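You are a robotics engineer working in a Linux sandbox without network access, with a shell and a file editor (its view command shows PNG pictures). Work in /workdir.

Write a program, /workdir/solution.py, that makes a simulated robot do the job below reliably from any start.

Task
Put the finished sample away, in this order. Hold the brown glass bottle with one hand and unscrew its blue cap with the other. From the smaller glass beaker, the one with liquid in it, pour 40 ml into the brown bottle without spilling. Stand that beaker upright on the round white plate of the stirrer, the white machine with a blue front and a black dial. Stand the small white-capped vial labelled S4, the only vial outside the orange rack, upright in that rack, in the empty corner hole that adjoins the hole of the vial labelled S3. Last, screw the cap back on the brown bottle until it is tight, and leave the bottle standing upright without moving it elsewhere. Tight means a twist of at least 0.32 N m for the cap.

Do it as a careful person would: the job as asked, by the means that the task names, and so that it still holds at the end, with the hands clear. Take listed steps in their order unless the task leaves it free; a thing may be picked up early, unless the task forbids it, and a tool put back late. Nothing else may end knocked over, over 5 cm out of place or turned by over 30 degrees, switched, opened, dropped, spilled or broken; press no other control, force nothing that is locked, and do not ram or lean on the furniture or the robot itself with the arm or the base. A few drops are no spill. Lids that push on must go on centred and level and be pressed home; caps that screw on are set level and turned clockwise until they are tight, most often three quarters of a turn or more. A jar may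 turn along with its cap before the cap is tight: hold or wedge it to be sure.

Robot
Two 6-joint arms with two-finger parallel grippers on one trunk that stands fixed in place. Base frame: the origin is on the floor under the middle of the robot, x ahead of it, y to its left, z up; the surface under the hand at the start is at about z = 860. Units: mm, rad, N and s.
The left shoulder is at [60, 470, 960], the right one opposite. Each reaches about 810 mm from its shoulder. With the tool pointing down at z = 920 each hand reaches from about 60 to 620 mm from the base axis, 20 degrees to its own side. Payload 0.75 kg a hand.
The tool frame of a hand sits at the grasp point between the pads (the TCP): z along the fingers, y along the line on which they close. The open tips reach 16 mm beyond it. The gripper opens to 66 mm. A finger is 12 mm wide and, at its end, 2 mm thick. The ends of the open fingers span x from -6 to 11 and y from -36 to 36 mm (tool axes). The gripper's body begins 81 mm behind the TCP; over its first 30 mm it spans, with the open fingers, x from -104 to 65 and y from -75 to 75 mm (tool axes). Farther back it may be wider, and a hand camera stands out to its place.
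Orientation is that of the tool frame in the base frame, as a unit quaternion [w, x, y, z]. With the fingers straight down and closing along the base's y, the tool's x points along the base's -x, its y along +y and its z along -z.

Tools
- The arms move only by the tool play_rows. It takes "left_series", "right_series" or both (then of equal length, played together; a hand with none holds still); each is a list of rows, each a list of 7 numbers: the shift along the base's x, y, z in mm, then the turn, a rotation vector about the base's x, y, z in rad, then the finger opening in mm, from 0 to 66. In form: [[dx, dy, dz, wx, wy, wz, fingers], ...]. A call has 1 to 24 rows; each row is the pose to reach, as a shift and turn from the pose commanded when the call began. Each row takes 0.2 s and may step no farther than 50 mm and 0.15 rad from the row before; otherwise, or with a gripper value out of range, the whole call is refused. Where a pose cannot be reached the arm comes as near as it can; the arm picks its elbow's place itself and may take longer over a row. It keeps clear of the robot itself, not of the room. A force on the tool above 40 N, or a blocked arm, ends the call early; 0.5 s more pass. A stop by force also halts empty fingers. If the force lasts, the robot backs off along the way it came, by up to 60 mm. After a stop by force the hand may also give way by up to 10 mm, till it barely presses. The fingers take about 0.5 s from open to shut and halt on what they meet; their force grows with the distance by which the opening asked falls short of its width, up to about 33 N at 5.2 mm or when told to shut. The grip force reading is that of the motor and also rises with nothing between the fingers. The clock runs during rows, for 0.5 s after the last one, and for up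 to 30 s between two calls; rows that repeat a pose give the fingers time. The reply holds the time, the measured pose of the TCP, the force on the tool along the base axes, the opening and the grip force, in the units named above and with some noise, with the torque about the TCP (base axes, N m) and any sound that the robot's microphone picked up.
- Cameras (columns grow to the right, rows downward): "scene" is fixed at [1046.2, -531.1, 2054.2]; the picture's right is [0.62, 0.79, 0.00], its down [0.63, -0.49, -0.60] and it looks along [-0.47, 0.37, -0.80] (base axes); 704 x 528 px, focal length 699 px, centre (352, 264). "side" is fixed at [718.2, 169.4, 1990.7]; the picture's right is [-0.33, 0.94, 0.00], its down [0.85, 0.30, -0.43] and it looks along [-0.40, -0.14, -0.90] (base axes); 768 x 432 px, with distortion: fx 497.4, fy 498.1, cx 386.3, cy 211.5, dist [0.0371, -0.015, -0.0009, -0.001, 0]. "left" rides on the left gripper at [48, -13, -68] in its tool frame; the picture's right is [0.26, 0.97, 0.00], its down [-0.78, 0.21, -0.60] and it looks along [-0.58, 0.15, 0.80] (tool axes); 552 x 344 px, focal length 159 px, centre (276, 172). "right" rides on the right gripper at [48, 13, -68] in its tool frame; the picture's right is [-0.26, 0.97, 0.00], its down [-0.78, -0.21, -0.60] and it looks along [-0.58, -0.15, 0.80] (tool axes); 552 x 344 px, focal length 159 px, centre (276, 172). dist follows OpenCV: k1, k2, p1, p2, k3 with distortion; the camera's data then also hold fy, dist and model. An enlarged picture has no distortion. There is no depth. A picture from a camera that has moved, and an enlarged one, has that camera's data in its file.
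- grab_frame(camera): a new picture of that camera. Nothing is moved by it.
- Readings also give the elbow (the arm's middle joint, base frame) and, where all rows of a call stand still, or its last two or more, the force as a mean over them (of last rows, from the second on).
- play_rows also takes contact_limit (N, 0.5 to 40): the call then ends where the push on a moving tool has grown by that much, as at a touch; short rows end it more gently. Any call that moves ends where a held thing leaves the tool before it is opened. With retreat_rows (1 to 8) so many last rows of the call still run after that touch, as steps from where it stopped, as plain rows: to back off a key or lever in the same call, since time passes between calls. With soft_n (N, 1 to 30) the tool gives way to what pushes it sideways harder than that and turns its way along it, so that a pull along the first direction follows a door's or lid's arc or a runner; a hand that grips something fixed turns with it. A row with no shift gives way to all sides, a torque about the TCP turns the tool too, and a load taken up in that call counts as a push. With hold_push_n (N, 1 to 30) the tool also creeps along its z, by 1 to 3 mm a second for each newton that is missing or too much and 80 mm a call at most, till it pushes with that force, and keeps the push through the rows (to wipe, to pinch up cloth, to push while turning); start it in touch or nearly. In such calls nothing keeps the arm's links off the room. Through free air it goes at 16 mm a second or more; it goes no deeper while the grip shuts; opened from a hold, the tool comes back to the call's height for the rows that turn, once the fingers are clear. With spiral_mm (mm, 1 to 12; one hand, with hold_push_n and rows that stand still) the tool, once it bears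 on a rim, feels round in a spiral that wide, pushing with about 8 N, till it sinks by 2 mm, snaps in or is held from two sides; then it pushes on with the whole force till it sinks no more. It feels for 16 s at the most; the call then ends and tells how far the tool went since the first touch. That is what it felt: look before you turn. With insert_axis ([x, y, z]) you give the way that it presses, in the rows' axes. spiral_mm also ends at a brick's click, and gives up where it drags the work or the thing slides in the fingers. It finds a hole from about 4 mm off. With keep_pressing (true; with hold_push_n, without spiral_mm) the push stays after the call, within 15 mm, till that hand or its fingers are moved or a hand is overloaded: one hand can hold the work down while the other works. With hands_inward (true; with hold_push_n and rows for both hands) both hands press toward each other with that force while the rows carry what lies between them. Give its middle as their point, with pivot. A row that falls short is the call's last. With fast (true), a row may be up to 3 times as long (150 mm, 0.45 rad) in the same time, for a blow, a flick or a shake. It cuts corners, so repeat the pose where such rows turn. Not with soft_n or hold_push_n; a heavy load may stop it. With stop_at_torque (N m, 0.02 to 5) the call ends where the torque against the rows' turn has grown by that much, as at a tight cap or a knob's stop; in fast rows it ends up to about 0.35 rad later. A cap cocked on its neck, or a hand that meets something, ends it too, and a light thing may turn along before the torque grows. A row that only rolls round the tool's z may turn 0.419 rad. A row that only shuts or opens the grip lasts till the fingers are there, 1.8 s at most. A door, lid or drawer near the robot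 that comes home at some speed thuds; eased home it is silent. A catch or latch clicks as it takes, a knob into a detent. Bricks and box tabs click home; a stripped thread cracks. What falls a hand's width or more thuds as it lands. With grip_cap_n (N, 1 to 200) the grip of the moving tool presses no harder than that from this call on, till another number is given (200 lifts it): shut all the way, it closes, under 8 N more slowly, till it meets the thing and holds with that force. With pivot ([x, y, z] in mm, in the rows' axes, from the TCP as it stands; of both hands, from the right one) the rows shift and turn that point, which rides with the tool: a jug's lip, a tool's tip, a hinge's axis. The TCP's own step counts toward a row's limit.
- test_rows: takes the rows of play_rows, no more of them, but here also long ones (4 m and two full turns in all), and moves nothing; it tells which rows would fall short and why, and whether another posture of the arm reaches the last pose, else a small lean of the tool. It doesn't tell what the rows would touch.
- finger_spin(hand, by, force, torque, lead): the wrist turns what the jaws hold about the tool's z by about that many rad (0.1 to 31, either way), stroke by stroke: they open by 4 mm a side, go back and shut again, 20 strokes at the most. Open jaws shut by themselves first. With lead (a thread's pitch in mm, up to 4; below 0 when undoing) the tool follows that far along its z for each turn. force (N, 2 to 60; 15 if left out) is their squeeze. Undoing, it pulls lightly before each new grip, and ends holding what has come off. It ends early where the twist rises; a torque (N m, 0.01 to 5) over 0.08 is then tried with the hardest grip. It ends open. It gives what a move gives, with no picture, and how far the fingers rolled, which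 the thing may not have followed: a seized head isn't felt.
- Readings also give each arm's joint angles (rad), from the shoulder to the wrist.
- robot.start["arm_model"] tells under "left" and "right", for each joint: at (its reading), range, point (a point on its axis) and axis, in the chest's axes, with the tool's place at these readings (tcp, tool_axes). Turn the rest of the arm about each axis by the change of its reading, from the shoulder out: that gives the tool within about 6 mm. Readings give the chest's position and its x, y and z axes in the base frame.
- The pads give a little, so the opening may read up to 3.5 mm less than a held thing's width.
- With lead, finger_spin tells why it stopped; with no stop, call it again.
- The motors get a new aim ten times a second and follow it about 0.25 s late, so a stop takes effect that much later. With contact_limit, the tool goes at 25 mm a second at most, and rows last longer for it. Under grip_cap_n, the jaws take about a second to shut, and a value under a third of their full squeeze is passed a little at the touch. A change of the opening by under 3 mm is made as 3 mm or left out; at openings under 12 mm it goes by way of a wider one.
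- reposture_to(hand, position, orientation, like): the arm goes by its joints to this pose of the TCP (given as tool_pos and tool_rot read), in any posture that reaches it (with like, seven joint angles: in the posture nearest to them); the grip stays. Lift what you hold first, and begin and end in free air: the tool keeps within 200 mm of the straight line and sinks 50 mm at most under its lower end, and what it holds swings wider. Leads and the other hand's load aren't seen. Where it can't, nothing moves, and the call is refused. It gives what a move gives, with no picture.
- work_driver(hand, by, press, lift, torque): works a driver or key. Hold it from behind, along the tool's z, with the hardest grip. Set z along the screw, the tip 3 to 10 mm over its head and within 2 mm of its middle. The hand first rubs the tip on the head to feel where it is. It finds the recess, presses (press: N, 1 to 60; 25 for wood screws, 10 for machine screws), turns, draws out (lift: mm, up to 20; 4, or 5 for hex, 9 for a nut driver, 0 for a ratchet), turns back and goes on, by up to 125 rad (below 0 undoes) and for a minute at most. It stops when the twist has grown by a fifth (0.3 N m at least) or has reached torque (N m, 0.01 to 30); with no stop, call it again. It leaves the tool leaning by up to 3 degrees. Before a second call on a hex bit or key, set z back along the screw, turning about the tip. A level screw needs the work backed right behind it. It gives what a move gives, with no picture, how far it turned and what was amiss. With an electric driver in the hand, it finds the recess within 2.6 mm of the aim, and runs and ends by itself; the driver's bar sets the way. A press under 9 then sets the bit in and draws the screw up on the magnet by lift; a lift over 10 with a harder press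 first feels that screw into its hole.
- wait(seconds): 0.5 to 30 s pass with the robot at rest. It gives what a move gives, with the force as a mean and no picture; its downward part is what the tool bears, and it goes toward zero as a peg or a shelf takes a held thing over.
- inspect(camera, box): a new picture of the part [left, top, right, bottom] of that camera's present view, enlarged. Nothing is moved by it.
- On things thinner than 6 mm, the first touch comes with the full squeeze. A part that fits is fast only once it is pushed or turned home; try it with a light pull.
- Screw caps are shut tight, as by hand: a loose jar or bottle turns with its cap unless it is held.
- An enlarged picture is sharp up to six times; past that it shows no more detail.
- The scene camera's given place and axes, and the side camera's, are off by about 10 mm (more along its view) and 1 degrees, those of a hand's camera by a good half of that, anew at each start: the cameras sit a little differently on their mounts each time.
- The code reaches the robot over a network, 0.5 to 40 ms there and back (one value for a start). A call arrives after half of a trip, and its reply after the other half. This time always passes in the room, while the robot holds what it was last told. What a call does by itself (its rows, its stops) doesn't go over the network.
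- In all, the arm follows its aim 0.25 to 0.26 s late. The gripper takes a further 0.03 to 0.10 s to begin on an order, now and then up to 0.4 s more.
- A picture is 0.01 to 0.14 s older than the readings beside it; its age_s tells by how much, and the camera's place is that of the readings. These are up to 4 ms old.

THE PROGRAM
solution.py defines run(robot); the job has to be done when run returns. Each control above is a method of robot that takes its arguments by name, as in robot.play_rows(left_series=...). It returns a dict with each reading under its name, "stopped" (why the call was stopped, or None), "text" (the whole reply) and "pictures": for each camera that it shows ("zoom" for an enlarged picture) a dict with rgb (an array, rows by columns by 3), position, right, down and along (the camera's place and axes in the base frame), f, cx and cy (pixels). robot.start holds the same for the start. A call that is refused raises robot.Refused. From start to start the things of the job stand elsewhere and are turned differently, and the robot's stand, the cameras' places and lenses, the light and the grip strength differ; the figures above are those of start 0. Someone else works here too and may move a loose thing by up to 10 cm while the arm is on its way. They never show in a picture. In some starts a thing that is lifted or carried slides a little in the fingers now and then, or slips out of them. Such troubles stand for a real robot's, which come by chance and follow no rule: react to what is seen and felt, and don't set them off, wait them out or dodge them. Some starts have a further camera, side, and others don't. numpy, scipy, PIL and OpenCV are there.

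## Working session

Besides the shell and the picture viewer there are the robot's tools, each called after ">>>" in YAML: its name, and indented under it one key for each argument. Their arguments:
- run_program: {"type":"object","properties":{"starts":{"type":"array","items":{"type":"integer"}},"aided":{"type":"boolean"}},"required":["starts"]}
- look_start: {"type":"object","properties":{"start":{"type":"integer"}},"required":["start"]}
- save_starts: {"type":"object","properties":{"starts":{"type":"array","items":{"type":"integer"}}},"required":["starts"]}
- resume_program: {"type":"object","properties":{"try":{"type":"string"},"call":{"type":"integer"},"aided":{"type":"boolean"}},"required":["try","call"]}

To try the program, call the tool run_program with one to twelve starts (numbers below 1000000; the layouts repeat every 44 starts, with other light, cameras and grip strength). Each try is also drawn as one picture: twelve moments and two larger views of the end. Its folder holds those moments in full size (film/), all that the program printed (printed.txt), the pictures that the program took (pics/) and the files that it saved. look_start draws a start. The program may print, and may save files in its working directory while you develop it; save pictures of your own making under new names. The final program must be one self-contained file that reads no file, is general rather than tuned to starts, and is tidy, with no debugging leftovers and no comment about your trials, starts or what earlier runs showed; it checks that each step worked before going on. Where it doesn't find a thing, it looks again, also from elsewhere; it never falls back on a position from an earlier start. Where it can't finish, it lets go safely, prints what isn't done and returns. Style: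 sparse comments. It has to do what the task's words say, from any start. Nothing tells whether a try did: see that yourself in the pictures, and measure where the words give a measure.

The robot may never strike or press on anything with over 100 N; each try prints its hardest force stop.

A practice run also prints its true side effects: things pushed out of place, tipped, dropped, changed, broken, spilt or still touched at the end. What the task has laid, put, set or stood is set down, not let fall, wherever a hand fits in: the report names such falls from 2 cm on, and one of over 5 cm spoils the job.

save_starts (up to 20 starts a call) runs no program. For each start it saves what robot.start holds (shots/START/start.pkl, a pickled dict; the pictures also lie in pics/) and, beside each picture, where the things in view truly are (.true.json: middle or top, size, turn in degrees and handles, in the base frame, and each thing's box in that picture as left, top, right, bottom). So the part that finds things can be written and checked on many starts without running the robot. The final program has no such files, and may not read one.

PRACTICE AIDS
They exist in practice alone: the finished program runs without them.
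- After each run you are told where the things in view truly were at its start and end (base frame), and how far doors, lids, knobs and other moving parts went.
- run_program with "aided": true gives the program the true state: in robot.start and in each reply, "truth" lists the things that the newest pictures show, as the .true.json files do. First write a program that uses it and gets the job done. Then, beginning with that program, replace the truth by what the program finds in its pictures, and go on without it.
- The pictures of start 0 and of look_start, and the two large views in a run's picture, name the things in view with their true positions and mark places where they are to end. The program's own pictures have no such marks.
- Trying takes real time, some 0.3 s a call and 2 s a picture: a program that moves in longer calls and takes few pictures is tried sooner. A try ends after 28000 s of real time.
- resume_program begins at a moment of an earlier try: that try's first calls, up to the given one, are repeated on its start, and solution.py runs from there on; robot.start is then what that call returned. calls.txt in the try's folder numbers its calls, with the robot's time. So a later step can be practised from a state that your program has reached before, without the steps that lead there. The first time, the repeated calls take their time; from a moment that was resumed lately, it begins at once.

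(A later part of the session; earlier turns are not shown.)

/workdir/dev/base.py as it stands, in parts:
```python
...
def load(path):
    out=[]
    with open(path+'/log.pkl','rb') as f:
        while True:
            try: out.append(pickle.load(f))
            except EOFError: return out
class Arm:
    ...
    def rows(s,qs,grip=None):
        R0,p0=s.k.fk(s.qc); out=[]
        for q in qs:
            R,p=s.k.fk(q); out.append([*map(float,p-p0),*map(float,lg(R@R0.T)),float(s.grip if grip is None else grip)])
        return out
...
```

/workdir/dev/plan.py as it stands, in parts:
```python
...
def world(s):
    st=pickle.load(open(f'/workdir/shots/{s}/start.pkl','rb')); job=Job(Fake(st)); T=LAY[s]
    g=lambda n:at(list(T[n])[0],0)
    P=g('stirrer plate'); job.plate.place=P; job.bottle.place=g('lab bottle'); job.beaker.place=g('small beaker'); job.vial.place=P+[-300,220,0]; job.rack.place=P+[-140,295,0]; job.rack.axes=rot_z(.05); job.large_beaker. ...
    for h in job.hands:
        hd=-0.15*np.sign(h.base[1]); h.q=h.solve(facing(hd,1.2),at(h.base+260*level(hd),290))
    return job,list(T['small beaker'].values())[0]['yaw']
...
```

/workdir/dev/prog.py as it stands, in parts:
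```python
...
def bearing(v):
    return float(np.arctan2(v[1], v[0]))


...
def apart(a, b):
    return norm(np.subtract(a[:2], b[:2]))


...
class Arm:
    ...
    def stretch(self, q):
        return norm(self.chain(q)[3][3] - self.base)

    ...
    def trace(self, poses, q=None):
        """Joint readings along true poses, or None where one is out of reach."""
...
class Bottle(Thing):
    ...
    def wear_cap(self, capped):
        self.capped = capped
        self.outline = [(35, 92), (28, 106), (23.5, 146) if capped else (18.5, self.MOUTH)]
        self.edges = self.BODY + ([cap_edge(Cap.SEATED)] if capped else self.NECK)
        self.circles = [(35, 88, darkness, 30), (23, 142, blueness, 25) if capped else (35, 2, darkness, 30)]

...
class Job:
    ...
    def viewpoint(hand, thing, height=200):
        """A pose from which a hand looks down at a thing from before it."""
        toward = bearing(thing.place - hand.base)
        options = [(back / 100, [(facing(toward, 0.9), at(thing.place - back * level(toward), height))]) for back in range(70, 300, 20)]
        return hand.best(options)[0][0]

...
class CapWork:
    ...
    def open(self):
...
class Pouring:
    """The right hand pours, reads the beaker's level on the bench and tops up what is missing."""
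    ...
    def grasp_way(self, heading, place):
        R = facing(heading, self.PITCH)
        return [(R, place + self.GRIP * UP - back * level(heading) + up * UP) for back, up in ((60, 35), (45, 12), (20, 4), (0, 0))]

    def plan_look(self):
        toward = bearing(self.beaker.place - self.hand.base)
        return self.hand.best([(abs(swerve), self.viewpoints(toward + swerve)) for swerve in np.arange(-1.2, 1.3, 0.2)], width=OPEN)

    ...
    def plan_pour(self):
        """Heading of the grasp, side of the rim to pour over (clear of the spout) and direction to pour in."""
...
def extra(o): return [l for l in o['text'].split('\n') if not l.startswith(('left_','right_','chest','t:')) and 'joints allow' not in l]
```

```bash
cd /workdir; cat > dev/calls.py <<'E'
from dbg import *
run,side,a,b=sys.argv[1],sys.argv[2],int(sys.argv[3]),int(sys.argv[4]); names=sys.argv[5:]
f=open('/workdir/runs/%s/log.pkl'%run,'rb')
while True:
    try: e=pickle.load(f)
    except EOFError: break
    if a<=e['n']<=b and side+'_tool_pos' in e['out']:
        o=e['out']; rows=e['kw'].get(side+'_series')
        print(e['n'],'t%.1f'%o['t'],len(rows) if rows else '-',np.array(rows[-1]) if rows else '',np.array(o[side+'_tool_pos'])-[0,0,860],'w',o[side+'_grip_width'],'F',np.array(o[side+'_ft_force']),'q',' '.join('%.2f'%x for x in np.array(o[side+'_joint angles'])[[0,1,3,4,5,6]]),(o['stopped'] or '')[:50],*[(t['centre'],t['yaw'],t['tilt']) for t in o.get('truth',[]) if t['name'] in names])
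E
cd dev; python3 calls.py 050_start33 right 139 170 'small beaker'; python3 calls.py 045_start4 left 133 140 'lab bottle';  python3 calls.py 045_start15 left 117 123 'lab bottle'; python3 calls.py 045_start21 left 123 129 'lab bottle'; python3 -c "
import pickle
st=pickle.load(open('/workdir/shots/0/start.pkl','rb')); print(st['arm_model']['right']['range'])"
```

```text
139 t287.1 6 [ 17.2  13.2 -17.7   0.   -0.    0.   66. ] [ 374.6 -209.4   53.3] w 65.9 F [-7.3 -2.5  5.6] q 0.68 -0.01 2.49 -0.07 -0.33 0.02  ([418.0, -192.0, 896.0], -49.0, 0)
140 t289.4 9 [ 34.4  28.6 -11.8  -0.    0.   -0.   66. ] [ 409.9 -182.1   40.8] w 65.9 F [-9.2 -8.5  1.6] q 0.68 0.14 2.33 -0.06 -0.31 0.01  ([418.0, -192.0, 896.0], -49.0, 0)
141 t290.7 3 [0. 0. 0. 0. 0. 0. 0.] [ 410.3 -182.4   39.8] w 52.1 F [-6.5 -7.3  5.5] q 0.68 0.15 2.33 -0.04 -0.32 -0.00  ([419.0, -192.0, 896.0], -49.0, 0)
142 t292.7 7 [ 0.6 -0.5 53.9  0.  -0.  -0.   0. ] [ 410.3 -181.9   78.3] w 52.2 F [ -0.5  -0.6 -12.2] q 0.68 0.04 2.29 -0.08 -0.16 0.02  ([417.0, -191.0, 907.0], -41.0, 3)
144 t294.3 -  [ 411.8 -182.5   79.2] w 52.2 F [ 2.5 -0.5 -9.1] q 0.68 0.04 2.29 -0.04 -0.16 -0.01  ([418.0, -191.0, 908.0], -41.0, 3)
145 t295.0 -  [ 411.9 -182.4   79.5] w 52.2 F [  3.5  -0.6 -10.9] q 0.68 0.04 2.29 -0.04 -0.16 -0.01  ([418.0, -191.0, 908.0], -41.0, 3)
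146 t296.7 6 [ 0.6 -1.3 33.4 -0.  -0.  -0.   0. ] [ 413.1 -184.1  111.7] w 52.2 F [  0.8   0.5 -11.4] q 0.68 -0.04 2.25 -0.01 -0.05 -0.05  ([418.0, -191.0, 941.0], -41.0, 3)
147 t299.6 12 [-6.7  2.1  1.1 -0.   0.  -0.   0. ] [ 404.9 -180.4  113.7] w 52.2 F [  0.4  -0.6 -11.3] q 0.70 -0.06 2.23 -0.12 0.02 0.08  ([407.0, -186.0, 942.0], -41.0, 2)
148 t302.1 -  [ 405.6 -180.   115.1] w 52.2 F [ 1.5  0.1 -9.5] q 0.70 -0.06 2.23 -0.13 0.02 0.09  ([408.0, -186.0, 944.0], -41.0, 2)
150 t303.6 9 [  5.6  -5.7 -53.6  -0.   -0.   -0.    0. ] [ 407.  -179.8  111.4] w 52.2 F [0.  1.3 6.3] q 0.70 -0.04 2.23 -0.19 0.02 0.15  ([409.0, -186.0, 939.0], -41.0, 3)
151 t304.5 9 [  5.1  -5.3 -32.5   0.   -0.   -0.    0. ] [ 407.4 -179.   109.5] w 52.2 F [1.  2.4 6.1] q 0.70 -0.04 2.23 -0.17 0.00 0.13  ([410.0, -185.0, 938.0], -41.0, 3)
152 t305.6 -  [ 407.2 -179.1  109. ] w 52.2 F [0.  2.4 6.5] q 0.70 -0.04 2.24 -0.18 0.00 0.14  ([410.0, -185.0, 937.0], -41.0, 3)
153 t306.3 -  [ 407.1 -179.   108.8] w 52.2 F [0.1 2.8 6.5] q 0.70 -0.04 2.24 -0.18 0.00 0.14  ([410.0, -185.0, 937.0], -41.0, 3)
154 t307.5 6 [ 2.7 -0.2 54.2  0.  -0.  -0.   0. ] [ 407.3 -179.4  116.7] w 52.2 F [  0.7  -2.6 -12.7] q 0.70 -0.05 2.23 -0.16 0.00 0.12  ([410.0, -185.0, 945.0], -41.0, 3)
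155 t309.3 6 [ 0.  -1.5 24.2 -0.   0.  -0.   0. ] [ 407.5 -179.2  140.8] w 52.2 F [  0.3  -0.7 -11.7] q 0.71 -0.10 2.18 -0.25 0.12 0.22  ([412.0, -187.0, 970.0], -42.0, 2)
156 t312.1 11 [ -3.5  -3.4 -51.2  -0.    0.    0.    0. ] [ 406.9 -181.6  109.3] w 52.2 F [-0.9  3.5  2.5] q 0.70 -0.04 2.24 -0.91 0.02 0.87  ([414.0, -192.0, 938.0], -42.0, 2)
157 t314.6 -  [ 406.5 -182.1  108.4] w 52.2 F [-2.2  2.4  2.2] q 0.70 -0.04 2.24 -0.91 0.02 0.87  ([413.0, -192.0, 937.0], -42.0, 1)
159 t319.1 18 [  5.2  -1.8 -32.9   0.   -0.   -0.    0. ] [ 409.8 -182.3   76.2] w 52.2 F [ 1.  -0.4  4.3] q 0.71 0.04 2.29 0.28 -0.16 -0.31  ([415.0, -191.0, 905.0], -42.0, 2)
160 t321.1 7 [ 3.7 -0.8  6.8  0.  -0.  -0.   0. ] [ 412.3 -183.9   77.4] w 52.2 F [-0.1  0.5  2.3] q 0.70 0.04 2.29 0.28 -0.17 -0.32  ([418.0, -192.0, 906.0], -42.0, 3)
161 t323.0 7 [-0.2 -0.1 -9.2 -0.   0.  -0.   0. ] [ 412.6 -184.7   72.7] w 52.2 F [-1.2 -2.3  3.5] q 0.70 0.05 2.29 0.28 -0.18 -0.31  ([418.0, -193.0, 901.0], -43.0, 2)
162 t324.9 7 [-0.7  2.3 -4.2 -0.  -0.   0.   0. ] [ 413.6 -184.5   67.7] w 52.2 F [-5.4 -5.9  1.1] q 0.70 0.07 2.29 0.30 -0.19 -0.34  ([419.0, -193.0, 896.0], -42.0, 2)
163 t326.8 7 [-0.3  1.2 -4.8  0.   0.  -0.   0. ] [ 413.9 -183.5   67.1] w 52.2 F [-5.3 -8.   7.2] q 0.70 0.07 2.29 0.29 -0.20 -0.33  ([419.0, -193.0, 896.0], -42.0, 1)
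164 t328.7 7 [-1.2  0.3 -2.8  0.   0.  -0.   0. ] [ 414.9 -182.8   66.8] w 52.1 F [-5.7 -6.6  6.7] q 0.70 0.08 2.29 0.30 -0.20 -0.33  ([419.0, -192.0, 896.0], -43.0, 0)
165 t330.6 7 [-3.5 -1.2  2.2  0.  -0.   0.   0. ] [ 413.8 -182.6   67.1] w 52.1 F [12.6  3.9  5. ] q 0.71 0.08 2.30 0.27 -0.22 -0.30  ([419.0, -192.0, 896.0], -43.0, 1)
166 t331.6 2 [ 3.6  0.2  5.3  0.  -0.   0.   0. ] [ 413.6 -182.7   67.2] w 52.1 F [6.1 5.  1.4] q 0.71 0.08 2.30 0.27 -0.22 -0.30  ([419.0, -192.0, 896.0], -43.0, 1)
167 t332.3 1 [0. 0. 0. 0. 0. 0. 0.] [ 413.5 -182.7   67.2] w 52.1 F [5.4 4.4 1.8] q 0.71 0.07 2.30 0.27 -0.22 -0.30  ([419.0, -192.0, 896.0], -43.0, 1)
168 t333.6 3 [ 0.  0.  0.  0.  0.  0. 66.] [ 413.  -182.7   66.2] w 65.9 F [5.2 2.7 1.5] q 0.71 0.07 2.30 0.27 -0.22 -0.30  ([419.0, -191.0, 896.0], -43.0, 0)
169 t335.3 6 [ 1.8 -2.5 41.3  0.  -0.  -0.  66. ] [ 412.1 -187.    93. ] w 65.9 F [-3.   2.1 -8.4] q 0.71 -0.00 2.28 0.65 -0.12 -0.68  ([419.0, -191.0, 896.0], -43.0, 0)
170 t337.9 10 [-1.2 -4.2 16.5 -0.   0.  -0.  66. ] [ 411.8 -191.8  109.8] w 65.9 F [ 1.6  0.2 -2.6] q 0.71 -0.05 2.25 1.56 -0.09 -1.59  ([419.0, -191.0, 896.0], -43.0, 0)
133 t298.4 -  [396.5 -68.9 105.6] w 58.5 F [-1.1 -0.9 18.5] q 1.07 0.61 1.72 0.28 -0.77 -0.21  ([408.0, -64.0, 928.0], 157.0, 0)
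134 t300.2 4 [ 3.  -4.4 40.2 -0.1 -0.1  0.   0. ] [397.3 -68.4 109.6] w 54.0 F [-3.1  6.3  5.8] q 1.07 0.61 1.72 0.28 -0.81 -0.20  ([408.0, -63.0, 928.0], 156.0, 0)
135 t300.9 1 [-1.  -0.5  4.8 -0.  -0.  -0.   0. ] [396.9 -68.6 109.9] w 53.4 F [ 0.1 -0.7  4.1] q 1.07 0.61 1.72 0.28 -0.81 -0.20  ([408.0, -63.0, 928.0], 155.0, 0)
136 t302.0 3 [ 0.  0.  0.  0.  0.  0. 66.] [397.4 -68.6 108.7] w 66.0 F [-3.1  1.9  1.1] q 1.07 0.61 1.72 0.28 -0.81 -0.20  ([408.0, -63.0, 928.0], 155.0, 0)
137 t304.3 9 [-48.8  53.5  12.2  -0.    0.   -0.   66. ] [351.3 -16.6 109.5] w 66.0 F [  7.6 -12.6  -7.4] q 1.12 0.46 2.02 0.30 -0.94 -0.19  ([403.0, -60.0, 928.0], 142.0, 0)
138 t306.0 6 [ 1.6 -1.3 37.4 -0.  -0.   0.  66. ] [351.6 -17.6 141.6] w 66.0 F [ -1.2   1.4 -10.4] q 1.12 0.38 2.00 0.33 -0.85 -0.22  ([403.0, -60.0, 928.0], 142.0, 0)
139 t307.7 6 [-0.2  2.6 62.7  0.  -0.   0.  66. ] [353.1 -15.8 205.1] w 66.0 F [ -0.6   0.8 -10.4] q 1.11 0.24 1.96 0.39 -0.69 -0.32  ([403.0, -60.0, 928.0], 142.0, 0)
140 t312.0 19 [-32.9 449.9  71.3   0.6   1.1   0.7  66. ] [322.4 433.  295.8] w 66.0 F [ 4.2 -2.3 -3.8] q 0.17 -0.52 1.79 -0.04 1.48 0.03  ([403.0, -60.0, 928.0], 142.0, 0)
117 t254.5 -  [364.7 -60.4  97.7] w 58.1 F [-0.6 -1.  17.5] q 1.04 0.54 1.84 -0.02 -0.76 -0.11  ([360.0, -62.0, 928.0], -158.0, 0)
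118 t255.8 4 [ 3.3 -5.8 38.6 -0.1 -0.1 -0.   0. ] [365.  -60.5  98.8] w 56.8 F [-2.9  3.4  5.3] q 1.04 0.55 1.84 -0.03 -0.79 -0.10  ([361.0, -63.0, 928.0], -158.0, 0)
119 t256.6 1 [ 0.8  0.3  4.4 -0.  -0.   0.   0. ] [365.1 -60.5  98.8] w 56.8 F [-3.8  3.7  1.9] q 1.04 0.55 1.84 -0.03 -0.79 -0.10  ([361.0, -63.0, 928.0], -158.0, 0)
120 t257.7 3 [ 0.  0.  0.  0.  0.  0. 66.] [366.9 -59.7  99.4] w 66.0 F [-4.6  4.2  0.5] q 1.04 0.55 1.84 -0.03 -0.79 -0.10  ([361.0, -63.0, 928.0], -158.0, 0)
121 t260.0 9 [-33.8  63.9  13.2  -0.   -0.    0.   66. ] [333.4   1.3 100.8] w 66.0 F [  7.4 -12.   -9.7] q 1.04 0.40 2.13 -0.02 -0.92 -0.11  ([357.0, -58.0, 928.0], -171.0, 0)
122 t261.7 6 [ 1.3 -2.  37.7 -0.  -0.   0.  66. ] [333.6   1.1 135. ] w 66.0 F [  0.    0.3 -11.4] q 1.04 0.31 2.12 -0.02 -0.83 -0.11  ([357.0, -58.0, 928.0], -171.0, 0)
123 t263.5 6 [-1.1  2.3 58.9 -0.  -0.   0.  66. ] [333.3   1.3 192.3] w 66.0 F [  0.5  -1.6 -10.1] q 1.04 0.17 2.08 -0.03 -0.65 -0.10  ([357.0, -58.0, 928.0], -171.0, 0)
123 t261.8 -  [ 430.8 -118.8  107.4] w 58.3 F [-0.4  0.6 17.9] q 1.22 0.91 1.11 1.19 -0.90 -0.98  ([438.0, -118.0, 928.0], 89.0, 0)
124 t263.1 4 [ 1.5 -3.4 44.  -0.  -0.1 -0.   0. ] [ 430.  -119.4  108.3] w 58.0 F [-8.3 21.8  5.5] q 1.22 0.92 1.10 1.16 -0.93 -0.96  ([438.0, -118.0, 928.0], 89.0, 0)
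125 t263.8 1 [-0.9 -0.5  5.6 -0.  -0.  -0.   0. ] [ 430.  -119.5  108.4] w 57.6 F [-4.   9.9  3. ] q 1.22 0.92 1.10 1.16 -0.93 -0.96  ([438.0, -118.0, 928.0], 89.0, 0)
126 t265.3 3 [ 0.  0.  0.  0.  0.  0. 66.] [ 430.1 -119.6  108.5] w 65.9 F [-3.7  9.2  2.8] q 1.22 0.92 1.10 1.16 -0.93 -0.96  ([438.0, -118.0, 928.0], 89.0, 0)
127 t267.6 9 [-66.4  28.6  15.4  -0.   -0.   -0.   66. ] [366.4 -92.8 107.2] w 65.9 F [  6.8 -22.3  -8.2] q 1.32 0.78 1.40 1.15 -1.07 -0.85  ([435.0, -117.0, 928.0], 80.0, 0)
128 t269.4 6 [ 0.3 -0.3 37.8 -0.  -0.   0.  66. ] [365.4 -92.3 138.8] w 65.9 F [ -1.2   1.8 -10.4] q 1.32 0.72 1.39 1.17 -1.05 -0.92  ([435.0, -117.0, 928.0], 80.0, 0)
129 t271.1 6 [-0.4  4.1 64.9  0.   0.   0.  66. ] [366.1 -91.  204.9] w 65.9 F [-0.3  2.2 -8.2] q 1.32 0.61 1.34 1.28 -0.99 -1.10  ([435.0, -117.0, 928.0], 80.0, 0)
[[-3.05433, 3.05433], [-1.81514, 1.22173], [0.0, 0.0], [0.03491, 3.10669], [-3.05433, 3.05433], [-1.8326, 2.19911], [-3.05433, 3.05433]]
```

```bash
cd /workdir/dev; python3 - <<'E'
from dbg import *
f=open('/workdir/runs/050_start33/log.pkl','rb')
while True:
    try: e=pickle.load(f)
    except EOFError: break
    if e['n'] in (147,150,151):
        print(e['n'],extra(e['out']),[l for l in e['out']['text'].split('\n') if 'joints allow' in l]); 
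        np.set_printoptions(precision=3); print(np.array(e['kw']['right_series']))
E
grep -c "joints allow" /workdir/runs/050_start*/log.txt; cat dbg.py
```

```text
147 [] ["right joints allow a turn about the tool's z of: [2.618, -4.887]"]
[[-0.921  0.702  0.249  0.001  0.003  0.003  0.   ]
 [-2.562  1.829 -0.04   0.001  0.009  0.009  0.   ]
 [-4.352  2.798 -0.497 -0.     0.017  0.013  0.   ]
 [-5.79   3.322 -0.954 -0.003  0.024  0.015  0.   ]
 [-6.834  3.471 -1.298 -0.006  0.029  0.015  0.   ]
 [-7.462  3.33  -1.421 -0.009  0.033  0.013  0.   ]
 [-7.681  3.001 -1.23  -0.012  0.034  0.009  0.   ]
 [-7.521  2.598 -0.648 -0.015  0.033  0.004  0.   ]
 [-7.136  2.288  0.178 -0.015  0.031 -0.001  0.   ]
 [-6.815  2.143  0.832 -0.015  0.029 -0.004  0.   ]
 [-6.694  2.105  1.077 -0.015  0.028 -0.005  0.   ]
 [-6.694  2.105  1.077 -0.015  0.028 -0.005  0.   ]]
150 ["right hand out of reach, approached as far as the arm can: row 2 (row 2: the arm can't take that pose from this posture; short by 4.0 mm and 0.0 rad)"] ["right joints allow a turn about the tool's z of: [2.269, -5.76]"]
[[ -0.81   -0.145 -19.498  -0.022   0.028   0.001   0.   ]
 [ -0.628   0.54  -23.794  -0.018   0.026   0.002   0.   ]
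 [ -0.099   0.854 -29.121  -0.015   0.022   0.001   0.   ]
 [  0.74    0.546 -34.442  -0.013   0.017  -0.003   0.   ]
 [  1.855  -0.404 -39.798  -0.013   0.011  -0.01    0.   ]
 [  3.203  -2.015 -45.227  -0.016   0.004  -0.019   0.   ]
 [  4.472  -3.872 -49.832  -0.019  -0.002  -0.028   0.   ]
 [  5.284  -5.215 -52.636  -0.022  -0.006  -0.035   0.   ]
 [  5.562  -5.701 -53.579  -0.024  -0.007  -0.037   0.   ]]
151 ["right hand out of reach, approached as far as the arm can: row 2 (row 2: the arm can't take that pose from this posture; short by 3.0 mm and 0.0 rad)"] ["right joints allow a turn about the tool's z of: [1.571, -5.934]"]
[[ -0.162   0.53   -1.962   0.002  -0.001   0.002   0.   ]
 [ -0.278   1.291  -5.827   0.007  -0.003   0.004   0.   ]
 [ -0.046   1.665 -10.586   0.01   -0.008   0.004   0.   ]
 [  0.572   1.367 -15.325   0.012  -0.014   0.001   0.   ]
 [  1.533   0.371 -20.099   0.012  -0.022  -0.006   0.   ]
 [  2.786  -1.347 -24.961   0.009  -0.03   -0.014   0.   ]
 [  4.01   -3.345 -29.114   0.005  -0.037  -0.024   0.   ]
 [  4.807  -4.795 -31.659   0.001  -0.042  -0.03    0.   ]
 [  5.081  -5.32  -32.518   0.     -0.043  -0.033   0.   ]]
/workdir/runs/050_start24/log.txt:0
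/workdir/runs/050_start27/log.txt:0
/workdir/runs/050_start28/log.txt:0
/workdir/runs/050_start29/log.txt:0
/workdir/runs/050_start30/log.txt:0
/workdir/runs/050_start32/log.txt:0
/workdir/runs/050_start33/log.txt:0
/workdir/runs/050_start34/log.txt:0
import sys; sys.path.insert(0,'/workdir/dev')
from prog import *
import prog, glob
def view(path):
    with open(path if path[0]=='/' else '/workdir/runs/'+path+'.vw','rb') as f:
        u=prog._U(f); u.robot=None; v=u.load()[1]; v.signals={}; return v
def logs(run):
    out=[]
    with open('/workdir/runs/'+run+'/log.pkl','rb') as f:
        while True:
            try: out.append(pickle.load(f))
            except EOFError: return out
def circ(c,r,n=90):
    a=np.linspace(0,2*np.pi,n); return np.array(c)+r*np.c_[np.cos(a),np.sin(a),0*a]
def overlay(v,curves,scale=1,col=(255,0,0)):
    im=cv2.resize(v.rgb,None,fx=scale,fy=scale,interpolation=cv2.INTER_CUBIC).copy()
    for c in curves:
        for p in v.project(c)*scale-.5: 
            if abs(p).max()<5000: cv2.circle(im,(int(p[0]*16),int(p[1]*16)),10,col,-1,cv2.LINE_AA,4)
    return im
def show(ims,cols=3,w=640,out='/workdir/v/a.png'):
    ims=[cv2.resize(i,(w,int(i.shape[0]*w/i.shape[1])),interpolation=cv2.INTER_AREA) for i in ims]; h=max(i.shape[0] for i in ims)
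    W=np.zeros((h*((len(ims)+cols-1)//cols),w*min(cols,len(ims)),3),np.uint8)
    for k,i in enumerate(ims): W[k//cols*h:k//cols*h+i.shape[0],k%cols*w:k%cols*w+w]=i if i.ndim==3 else i[...,None]
    cv2.imwrite(out,W[...,::-1])
DS=[2,3,5,11,13,14,16,19,25,31,35]
def data(s):
    b,L,R,D=restore(None,'020_start%d/data'%s); A={'left':L,'right':R}
    def fresh(v): v.signals={}; return v
    for a,v in D['cal']: fresh(v)
    D['views']=[fresh(v.placed(*A[a].eye(v.q))) for a,v in D['cal']]+[fresh(b.overview)]
    for k in ('ks','br','bl','rack','vial','label'):
        if k in D: fresh(D[k])
    for v in D['k']: fresh(v)
    return b,L,R,D
def drawfit(v,edges,p,R=np.eye(3),reach=1.5,scale=1.5):
    im=cv2.resize(v.rgb,None,fx=scale,fy=scale,interpolation=cv2.INTER_CUBIC).copy(); place=lambda c:p+c@R.T
    def dots(uv,col,r):
        for q in uv*scale-.5:
            if abs(q).max()<5000: cv2.circle(im,(int(q[0]*16),int(q[1]*16)),r,col,-1,cv2.LINE_AA,4)
    for e in edges:
        dots(v.project(place(e.points(lambda c:v.project(place(c))))),(255,0,0),14)
        dots(e.seek(v,place,reach)[1],(0,255,0),14)
    return im
```

```bash
cd /workdir/dev; cat > minst.py <<'E'
from plan import *
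for s in range(44):
    if not os.path.exists(f'/workdir/shots/{s}/start.pkl'): continue
    job,yaw=world(s); L,R=job.hands; job.bottle.wear_cap(False); p=Pouring(job); p.spout=np.radians(yaw+180); h,side,d=p.plan_pour()
    path=R.trace(p.grasp_way(h,job.beaker.place)); v,=p.plan_look(); pv=R.trace(v); vb=R.trace([job.viewpoint(R,job.bottle)])
    print(s,'d%d'%apart(job.beaker.place,R.base),'gap to bottle %d'%(apart(job.beaker.place,job.bottle.place)-61),'large %d'%(apart(job.beaker.place,job.large_beaker.place)-61),'sw%.2f'%(h-bearing(job.beaker.place-R.base)),'st %d'%min(map(R.stretch,path)),'look %d %d'%(min(map(R.stretch,pv)),R.stretch(vb[0])),'q4 %.2f %.2f'%(path[0][4],path[-1][4]),flush=True)
E
time python3 minst.py
```

```text
0 d423 gap to bottle 69 large 57 sw0.15 st 223 look 322 324 q4 -0.31 -0.37
1 d455 gap to bottle 77 large 81 sw0.00 st 248 look 349 407 q4 -0.20 -0.29
2 d414 gap to bottle 157 large 72 sw0.00 st 209 look 314 411 q4 -0.20 -0.34
3 d321 gap to bottle 107 large 115 sw0.00 st 130 look 244 371 q4 -0.06 -0.39
4 d418 gap to bottle 85 large 116 sw0.00 st 213 look 318 428 q4 -0.20 -0.33
5 d331 gap to bottle 84 large 87 sw0.00 st 138 look 251 310 q4 -0.09 -0.39
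6 d413 gap to bottle 157 large 75 sw0.00 st 209 look 314 427 q4 -0.20 -0.34
7 d329 gap to bottle 87 large 88 sw0.00 st 137 look 250 325 q4 -0.08 -0.39
8 d404 gap to bottle 61 large 102 sw0.00 st 200 look 306 343 q4 -0.20 -0.35
9 d459 gap to bottle 70 large 78 sw0.00 st 251 look 352 410 q4 -0.20 -0.28
10 d419 gap to bottle 108 large 87 sw0.00 st 214 look 319 356 q4 -0.20 -0.33
11 d454 gap to bottle 150 large 82 sw0.00 st 247 look 348 474 q4 -0.20 -0.29
12 d412 gap to bottle 39 large 123 sw0.00 st 208 look 313 370 q4 -0.20 -0.34
13 d452 gap to bottle 135 large 82 sw0.00 st 245 look 347 484 q4 -0.20 -0.29
14 d468 gap to bottle 161 large 66 sw0.00 st 259 look 360 463 q4 -0.19 -0.27
15 d439 gap to bottle 102 large 96 sw0.00 st 233 look 336 404 q4 -0.20 -0.31
16 d415 gap to bottle 136 large 120 sw0.00 st 211 look 316 448 q4 -0.20 -0.34
17 d342 gap to bottle 131 large 115 sw0.45 st 190 look 259 355 q4 0.80 0.65
18 d416 gap to bottle 150 large 125 sw0.00 st 211 look 316 486 q4 -0.20 -0.34
19 d433 gap to bottle 83 large 103 sw0.00 st 227 look 330 391 q4 -0.20 -0.32
20 d374 gap to bottle 173 large 109 sw0.00 st 174 look 282 412 q4 -0.17 -0.37
21 d419 gap to bottle 123 large 67 sw0.00 st 214 look 319 412 q4 -0.20 -0.33
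22 d314 gap to bottle 134 large 122 sw0.00 st 124 look 240 370 q4 -0.03 -0.39
23 d338 gap to bottle 121 large 100 sw-0.15 st 150 look 256 361 q4 -0.35 -0.44
24 d442 gap to bottle 50 large 93 sw0.00 st 235 look 338 376 q4 -0.20 -0.30
25 d375 gap to bottle 83 large 64 sw0.00 st 175 look 284 321 q4 -0.18 -0.37
26 d413 gap to bottle 32 large 66 sw0.30 st 228 look 314 355 q4 -0.51 -0.47
27 d460 gap to bottle 111 large 75 sw0.00 st 252 look 354 426 q4 -0.20 -0.28
28 d336 gap to bottle 32 large 100 sw0.15 st 148 look 255 308 q4 -0.36 -0.44
29 d397 gap to bottle 105 large 83 sw-0.45 st 235 look 300 405 q4 0.71 0.60
30 d359 gap to bottle 126 large 121 sw0.00 st 161 look 271 394 q4 -0.15 -0.38
31 d419 gap to bottle 154 large 63 sw0.00 st 214 look 319 456 q4 -0.20 -0.33
32 d378 gap to bottle 145 large 127 sw0.00 st 177 look 286 429 q4 -0.18 -0.37
33 d453 gap to bottle 76 large 81 sw0.00 st 245 look 347 406 q4 -0.20 -0.29
34 d456 gap to bottle 47 large 79 sw0.00 st 248 look 350 410 q4 -0.20 -0.29
35 d297 gap to bottle 67 large 116 sw0.15 st 116 look 229 333 q4 0.46 0.45
36 d307 gap to bottle 93 large 130 sw0.00 st 118 look 235 349 q4 0.00 -0.39
37 d419 gap to bottle 151 large 63 sw0.00 st 214 look 318 380 q4 -0.20 -0.33
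38 d427 gap to bottle 106 large 83 sw0.00 st 222 look 326 393 q4 -0.20 -0.32
39 d414 gap to bottle 79 large 121 sw0.00 st 209 look 314 417 q4 -0.20 -0.34
40 d419 gap to bottle 80 large 119 sw0.00 st 214 look 319 427 q4 -0.20 -0.33
41 d389 gap to bottle 134 large 91 sw0.00 st 187 look 294 388 q4 -0.19 -0.36
42 d460 gap to bottle 82 large 75 sw0.00 st 252 look 353 401 q4 -0.20 -0.28
43 d408 gap to bottle 147 large 116 sw0.30 st 223 look 310 415 q4 -0.51 -0.48
real	0m14.968s
user	0m14.584s
sys	0m0.440s
```

```bash
cd /workdir; grep -l "out of reach, approached" runs/04*/log.txt runs/05*/log.txt | head -30; grep -h "out of reach, approached" runs/04*/log.txt runs/05*/log.txt | cut -c1-260 | head -30; cat src/b_survey.py
```

```text
class Bench:
    """Map of the bench top from the scene camera; hand pictures matched to it calibrate cameras and arms."""

    AREA = (240.0, 720.0, -620.0, 480.0)
    SCENE_SPREAD = [8, 8, 12, 0.015, 0.015, 0.015]
    JOINT_SPREAD = [0.02, 0.015, 0.015, 0.06, 0.05, 0.06]
    SAG_SPREAD = [0.004, 0.004, 0.006]
    # x, y towards the arm's side, height, swerve, pitch, roll
    TOUR = [(340, 330, 270, 0.0, 1.95, 0.0), (330, 190, 250, 0.2, 1.65, 1.3), (380, 150, 250, -0.2, 1.5, -1.4),
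            (400, 60, 250, 0.0, 0.6, -2.6), (420, 0, 250, 0.3, 0.2, -1.9), (400, 100, 240, 0.0, 1.1, 0.0),
            (420, 20, 250, -0.3, 0.4, 1.9), (400, -100, 250, 0.15, 0.7, 2.9), (470, 80, 240, 0.15, 0.85, 2.9),
            (380, 250, 250, 0.2, 0.9, 2.6), (330, 420, 230, 0.1, 1.1, 2.8)]

    def __init__(self, robot, arms):
        self.robot, self.arms = robot, arms
        self.given = View(robot.start['pictures']['scene'])
        self.error = np.zeros(6)
        self.sightings = []
        x0, x1, y0, y1 = self.AREA
        x, y = np.meshgrid(np.arange(x0, x1), np.arange(y0, y1), indexing='ij')
        self.grid = np.dstack([x, y, np.full_like(x, BENCH)])
        self.pixels = self.given.project(self.grid)

    def scene(self):
        return self.given.shifted(self.error)

    def zoom(self, target, radius):
        """An enlarged picture from the scene camera."""
        scene = self.scene()
        h, w = scene.rgb.shape[:2]
        box = box_round((target - scene.p) @ scene.R, radius, scene.f, scene.centre, w, h)
        return View(self.robot.inspect(camera='scene', box=box)['pictures']['zoom']).placed(scene.R, scene.p)

    def mosaic(self, scale=3):
        """The scene camera's view of the bench, put together from enlarged pictures."""
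        view = self.scene()
        h, w = view.rgb.shape[:2]
        wanted = view.project(self.grid[30:400:20, 150:900:20].reshape(-1, 3))
        whole = self.robot.inspect(camera='scene', box=[0, 0, w, h])['pictures']['zoom']['rgb']
        rgb = cv2.resize(whole, None, fx=scale, fy=scale, interpolation=cv2.INTER_CUBIC)
        view.f, view.centre = view.f * scale, view.centre * scale
        for i, j in np.ndindex(scale, scale):
            box = [i * w // scale, j * h // scale, -(-(i + 1) * w // scale), -(-(j + 1) * h // scale)]
            if np.all((wanted > box[:2]) & (wanted < box[2:]), axis=1).sum() < 8:
                continue
            tile = View(self.robot.inspect(camera='scene', box=box)['pictures']['zoom'])
            k = view.f / tile.f
            shift = view.centre - k * tile.centre + 0.5 * (k - 1)
            rgb = cv2.warpAffine(tile.rgb, np.array([[k, 0, shift[0]], [0, k, shift[1]]]), rgb.shape[1::-1],
                                 dst=rgb, borderMode=cv2.BORDER_TRANSPARENT)
        view.rgb = rgb
        return view

    def flatten(self, view):
        """Fine texture of the bench as seen from straight above at 1 mm a pixel, and where it is valid."""
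        uv = view.project(self.grid)
        blur = ((self.grid - view.p) ** 2).sum(2) / (view.p[2] - BENCH) / view.f
        valid = view.inside(uv, 1) & (view.depth(self.grid) > 10) & (blur < 5)
        valid = cv2.erode(valid.astype(np.uint8), np.ones((9, 9), np.uint8))
        grey = np.log(view.rgb.astype(np.float32).mean(2) + 8)
        flat = view.sample(cv2.GaussianBlur(grey, (0, 0), 0.5), uv)
        fine = cv2.GaussianBlur(flat, (0, 0), 1.2) - cv2.GaussianBlur(flat, (0, 0), 7)
        return np.clip(fine, -0.5, 0.3) * valid, valid

    def draw(self):
        self.overview = self.mosaic()
        self.map, valid = self.flatten(self.overview)
        grain = cv2.cornerMinEigenVal(cv2.GaussianBlur(self.map, (0, 0), 1), 15)
        grain *= cv2.erode(valid, np.ones((21, 21), np.uint8))
        peaks = (grain == cv2.dilate(grain, np.ones((17, 17), np.uint8))) & (grain > np.percentile(grain[valid > 0], 60))
        self.marks = np.argwhere(peaks)

    def match(self, view, half, reach, least):
        """Marks found again in a view: their numbers, pixels, weights (2 by 2) and scores."""
        flat, valid = self.flatten(view)
        pad = half + reach
        flat, drawn = np.pad(flat, pad), np.pad(self.map, pad)
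        valid = cv2.dilate(valid, np.ones((reach, reach), np.uint8))
        found = []
        for n, (i, j) in enumerate(self.marks):
            if not valid[i, j]:
                continue
            patch = drawn[i + reach:i + pad + half + 1, j + reach:j + pad + half + 1]
            s = cv2.matchTemplate(flat[i:i + 2 * pad + 1, j:j + 2 * pad + 1], patch, cv2.TM_CCOEFF_NORMED)
            a, b = np.unravel_index(s.argmax(), s.shape)
            if s[a, b] < least or min(a, b) < 1 or max(a, b) >= 2 * reach:
                continue
            s = s[a - 1:a + 2, b - 1:b + 2].astype(float)
            mixed = (s[2, 0] + s[0, 2] - s[0, 0] - s[2, 2]) / 4
            curve = np.array([[2 * s[1, 1] - s[0, 1] - s[2, 1], mixed], [mixed, 2 * s[1, 1] - s[1, 0] - s[1, 2]]])
            sharp, ways = np.linalg.eigh(curve)
            if sharp[0] < 1e-4:
                continue
            fine = np.linalg.solve(curve, [(s[2, 1] - s[0, 1]) / 2, (s[1, 2] - s[1, 0]) / 2])
            if np.abs(fine).max() < 1.5:
                place = self.grid[i, j] + [a - reach + fine[0], b - reach + fine[1], 0]
                found.append((n, view.project(place), (ways * np.sqrt(sharp / sharp[1])).T, s[1, 1]))
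        return [np.array(column) for column in zip(*found)] if len(found) >= 6 else None

    def register(self, arm, view, reach):
        """Match a hand picture to the map and keep what fits one camera pose."""
        x, rng = np.zeros(6), np.random.default_rng(0)
        spread = np.array([20, 20, 20, 0.07, 0.07, 0.07])
        for half, far, least, noise in ((32, reach, 0.4, 4), (22, 10, 0.55, 1.5), (16, 4, 0.65, 0.5)):
            found = self.match(view.shifted(x), half, far, least)
            if found is None:
                return False
            which, uv, weight, score = found
            places = self.grid[tuple(self.marks[which].T)]

            def misses(y):
                return np.einsum('nij,nj->ni', weight, (view.shifted(y).hit(uv) - places)[:, :2]).ravel()

            if half == 32:
                now = misses(x)
                J = np.array([misses(0.01 * d) - now for d in np.diag(spread)]).T * 100
                guesses = []
                for _ in range(300):
                    k = 2 * rng.choice(len(which), 3, replace=False)
                    A = J[np.r_[k, k + 1]]
                    y = np.linalg.solve(A.T @ A + 5 * np.eye(6), -A.T @ now[np.r_[k, k + 1]])
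                    guesses.append((score @ np.exp(-((now + J @ y).reshape(-1, 2) ** 2).sum(1) / 32), y))
                x = max(guesses, key=lambda guess: guess[0])[1] * spread
            x = least_squares(lambda y: np.r_[misses(y) / noise, y / spread], x, loss='cauchy', x_scale=spread).x
        good = np.linalg.norm(misses(x).reshape(-1, 2), axis=1) < 1.2
        if good.sum() < max(8, 0.6 * len(good)):
            return False
        self.sightings.append((arm, view, self.pixels[tuple(self.marks[which[good]].T)], uv[good], weight[good]))
        return True

    def adjust(self):
        """Fit the scene camera's and both arms' errors to all sightings; gives each sighting's misfit."""
        if not self.sightings:
            return []
        spread = np.concatenate([self.SCENE_SPREAD] + [np.r_[self.JOINT_SPREAD, a.camera_spread, self.SAG_SPREAD] for a in self.arms])
        prior = np.concatenate([np.zeros(6)] + [np.r_[np.zeros(6), a.camera_error, np.zeros(3)] for a in self.arms])
        part = {self.arms[0]: slice(6, 21), self.arms[1]: slice(21, 36)}

        def misses(x):
            scene = self.given.shifted(x[:6])
            return [np.einsum('nij,nj->ni', weight,
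                              (view.placed(*arm.eye(view.q, x[part[arm]])).hit(uv) - scene.hit(pixels))[:, :2]).ravel()
                    for arm, view, pixels, uv, weight in self.sightings]

        x = np.r_[self.error, self.arms[0].error, self.arms[1].error]
        x = least_squares(lambda y: np.r_[softened(np.concatenate(misses(y)) / 1.2), (y - prior) / spread], x,
                          x_scale=spread, max_nfev=8).x
        self.error = x[:6]
        scene = self.scene()
        self.grid = scene.hit(self.pixels)
        self.overview = self.overview.placed(scene.R, scene.p)
        for arm in self.arms:
            arm.error = x[part[arm]]
        return [float(np.sqrt(np.mean(m ** 2))) for m in misses(x)]

    def parking(self, arm):
        """Joint readings at which the arm is out of the way and hides least from the scene camera."""
        wanted, eye = self.grid[50:300:20, 200:800:20], self.scene().p
        places = [(abs(a), arm.solve(facing(a, 1.4), at(arm.base + 250 * level(a), 330)))
                  for a in np.sign(arm.base[1]) * np.arange(0, 1.8, 0.35)]
        return min(places, key=lambda place: arm.hides(eye, wanted, place[1]).mean() + 0.01 * place[0])[1]

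    def tour(self, arm):
        """Joint readings from which a hand sees the bench from many sides."""
        side = np.sign(arm.base[1])
        stops = []
        for x, y, height, swerve, pitch, roll in self.TOUR:
            p = at((x, side * y), height)
            stops.append(arm.solve(facing(bearing(p - arm.base) + side * swerve, pitch, side * roll), p))
        return [q for q in stops if q is not None]

    def calibrate(self, arm, views):
        """Find an arm's errors from its pictures."""
        sight_fingers(arm, views)
        for last_round in (False, True):
            for view in views:
                used = [s[1].q for s in self.sightings if s[0] is arm]
                if not any(q is view.q for q in used):
                    reach = 55 if len(used) < 3 else 12 if last_round else 25
                    if self.register(arm, view.placed(*arm.eye(view.q)), reach):
                        self.adjust()
            misfits = self.adjust()
            while max(misfits, default=0) > 1.5:
                del self.sightings[np.argmax(misfits)]
                misfits = self.adjust()
        return sum(s[0] is arm for s in self.sightings) >= 5


def softened(misses):
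    return misses * np.sqrt(2 / (1 + np.sqrt(1 + misses ** 2)))


def sight_fingers(arm, views):
    """Find how the camera sits on the hand from the outline of the open fingers."""
    grey = np.percentile([view.rgb.mean(2) for view in views], 75, axis=0).astype(np.float32)
    grey = cv2.resize(grey, None, fx=3, fy=3, interpolation=cv2.INTER_CUBIC)
    dark = (grey < np.percentile(grey, [8, 65]).mean()).astype(np.uint8)
    outside = cv2.distanceTransform(1 - dark, cv2.DIST_L2, 5) - cv2.distanceTransform(dark, cv2.DIST_L2, 5)
    outside = cv2.GaussianBlur(outside / 3, (0, 0), 3).astype(float)
    finger = np.vstack([np.linspace([2.1, 33, 15.5], [5.3, 33, 15.5], 3), np.linspace([-3.1, 33.6, 9.9], [-19.3, 38, -35], 9),
                        np.linspace([9.2, 37.7, 11.1], [14.7, 48.6, -15], 7)])
    outline, camera = np.vstack([finger, finger * [1, -1, 1]]), views[0].placed(*arm.mount)

    def misses(x):
        return map_coordinates(outside, (3 * camera.shifted(x).project(outline) - 0.5).T[::-1], order=1, mode='nearest')

    spread = np.array([6, 6, 6, 0.008, 0.008, 0.008])
    x = min((np.r_[3.0 * np.array(k) - 12, 0, 0, 0] for k in np.ndindex(9, 9, 9)), key=lambda x: np.abs(misses(x)).mean())
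    x = least_squares(lambda y: np.r_[2 * misses(y), y / spread], x, x_scale=spread).x
    if misses(x).std() < 0.5:
        arm.error[6:12] = x
        arm.camera_error, arm.camera_spread = x, np.array([0.3, 0.3, 0.3, 0.003, 0.003, 0.003])
```

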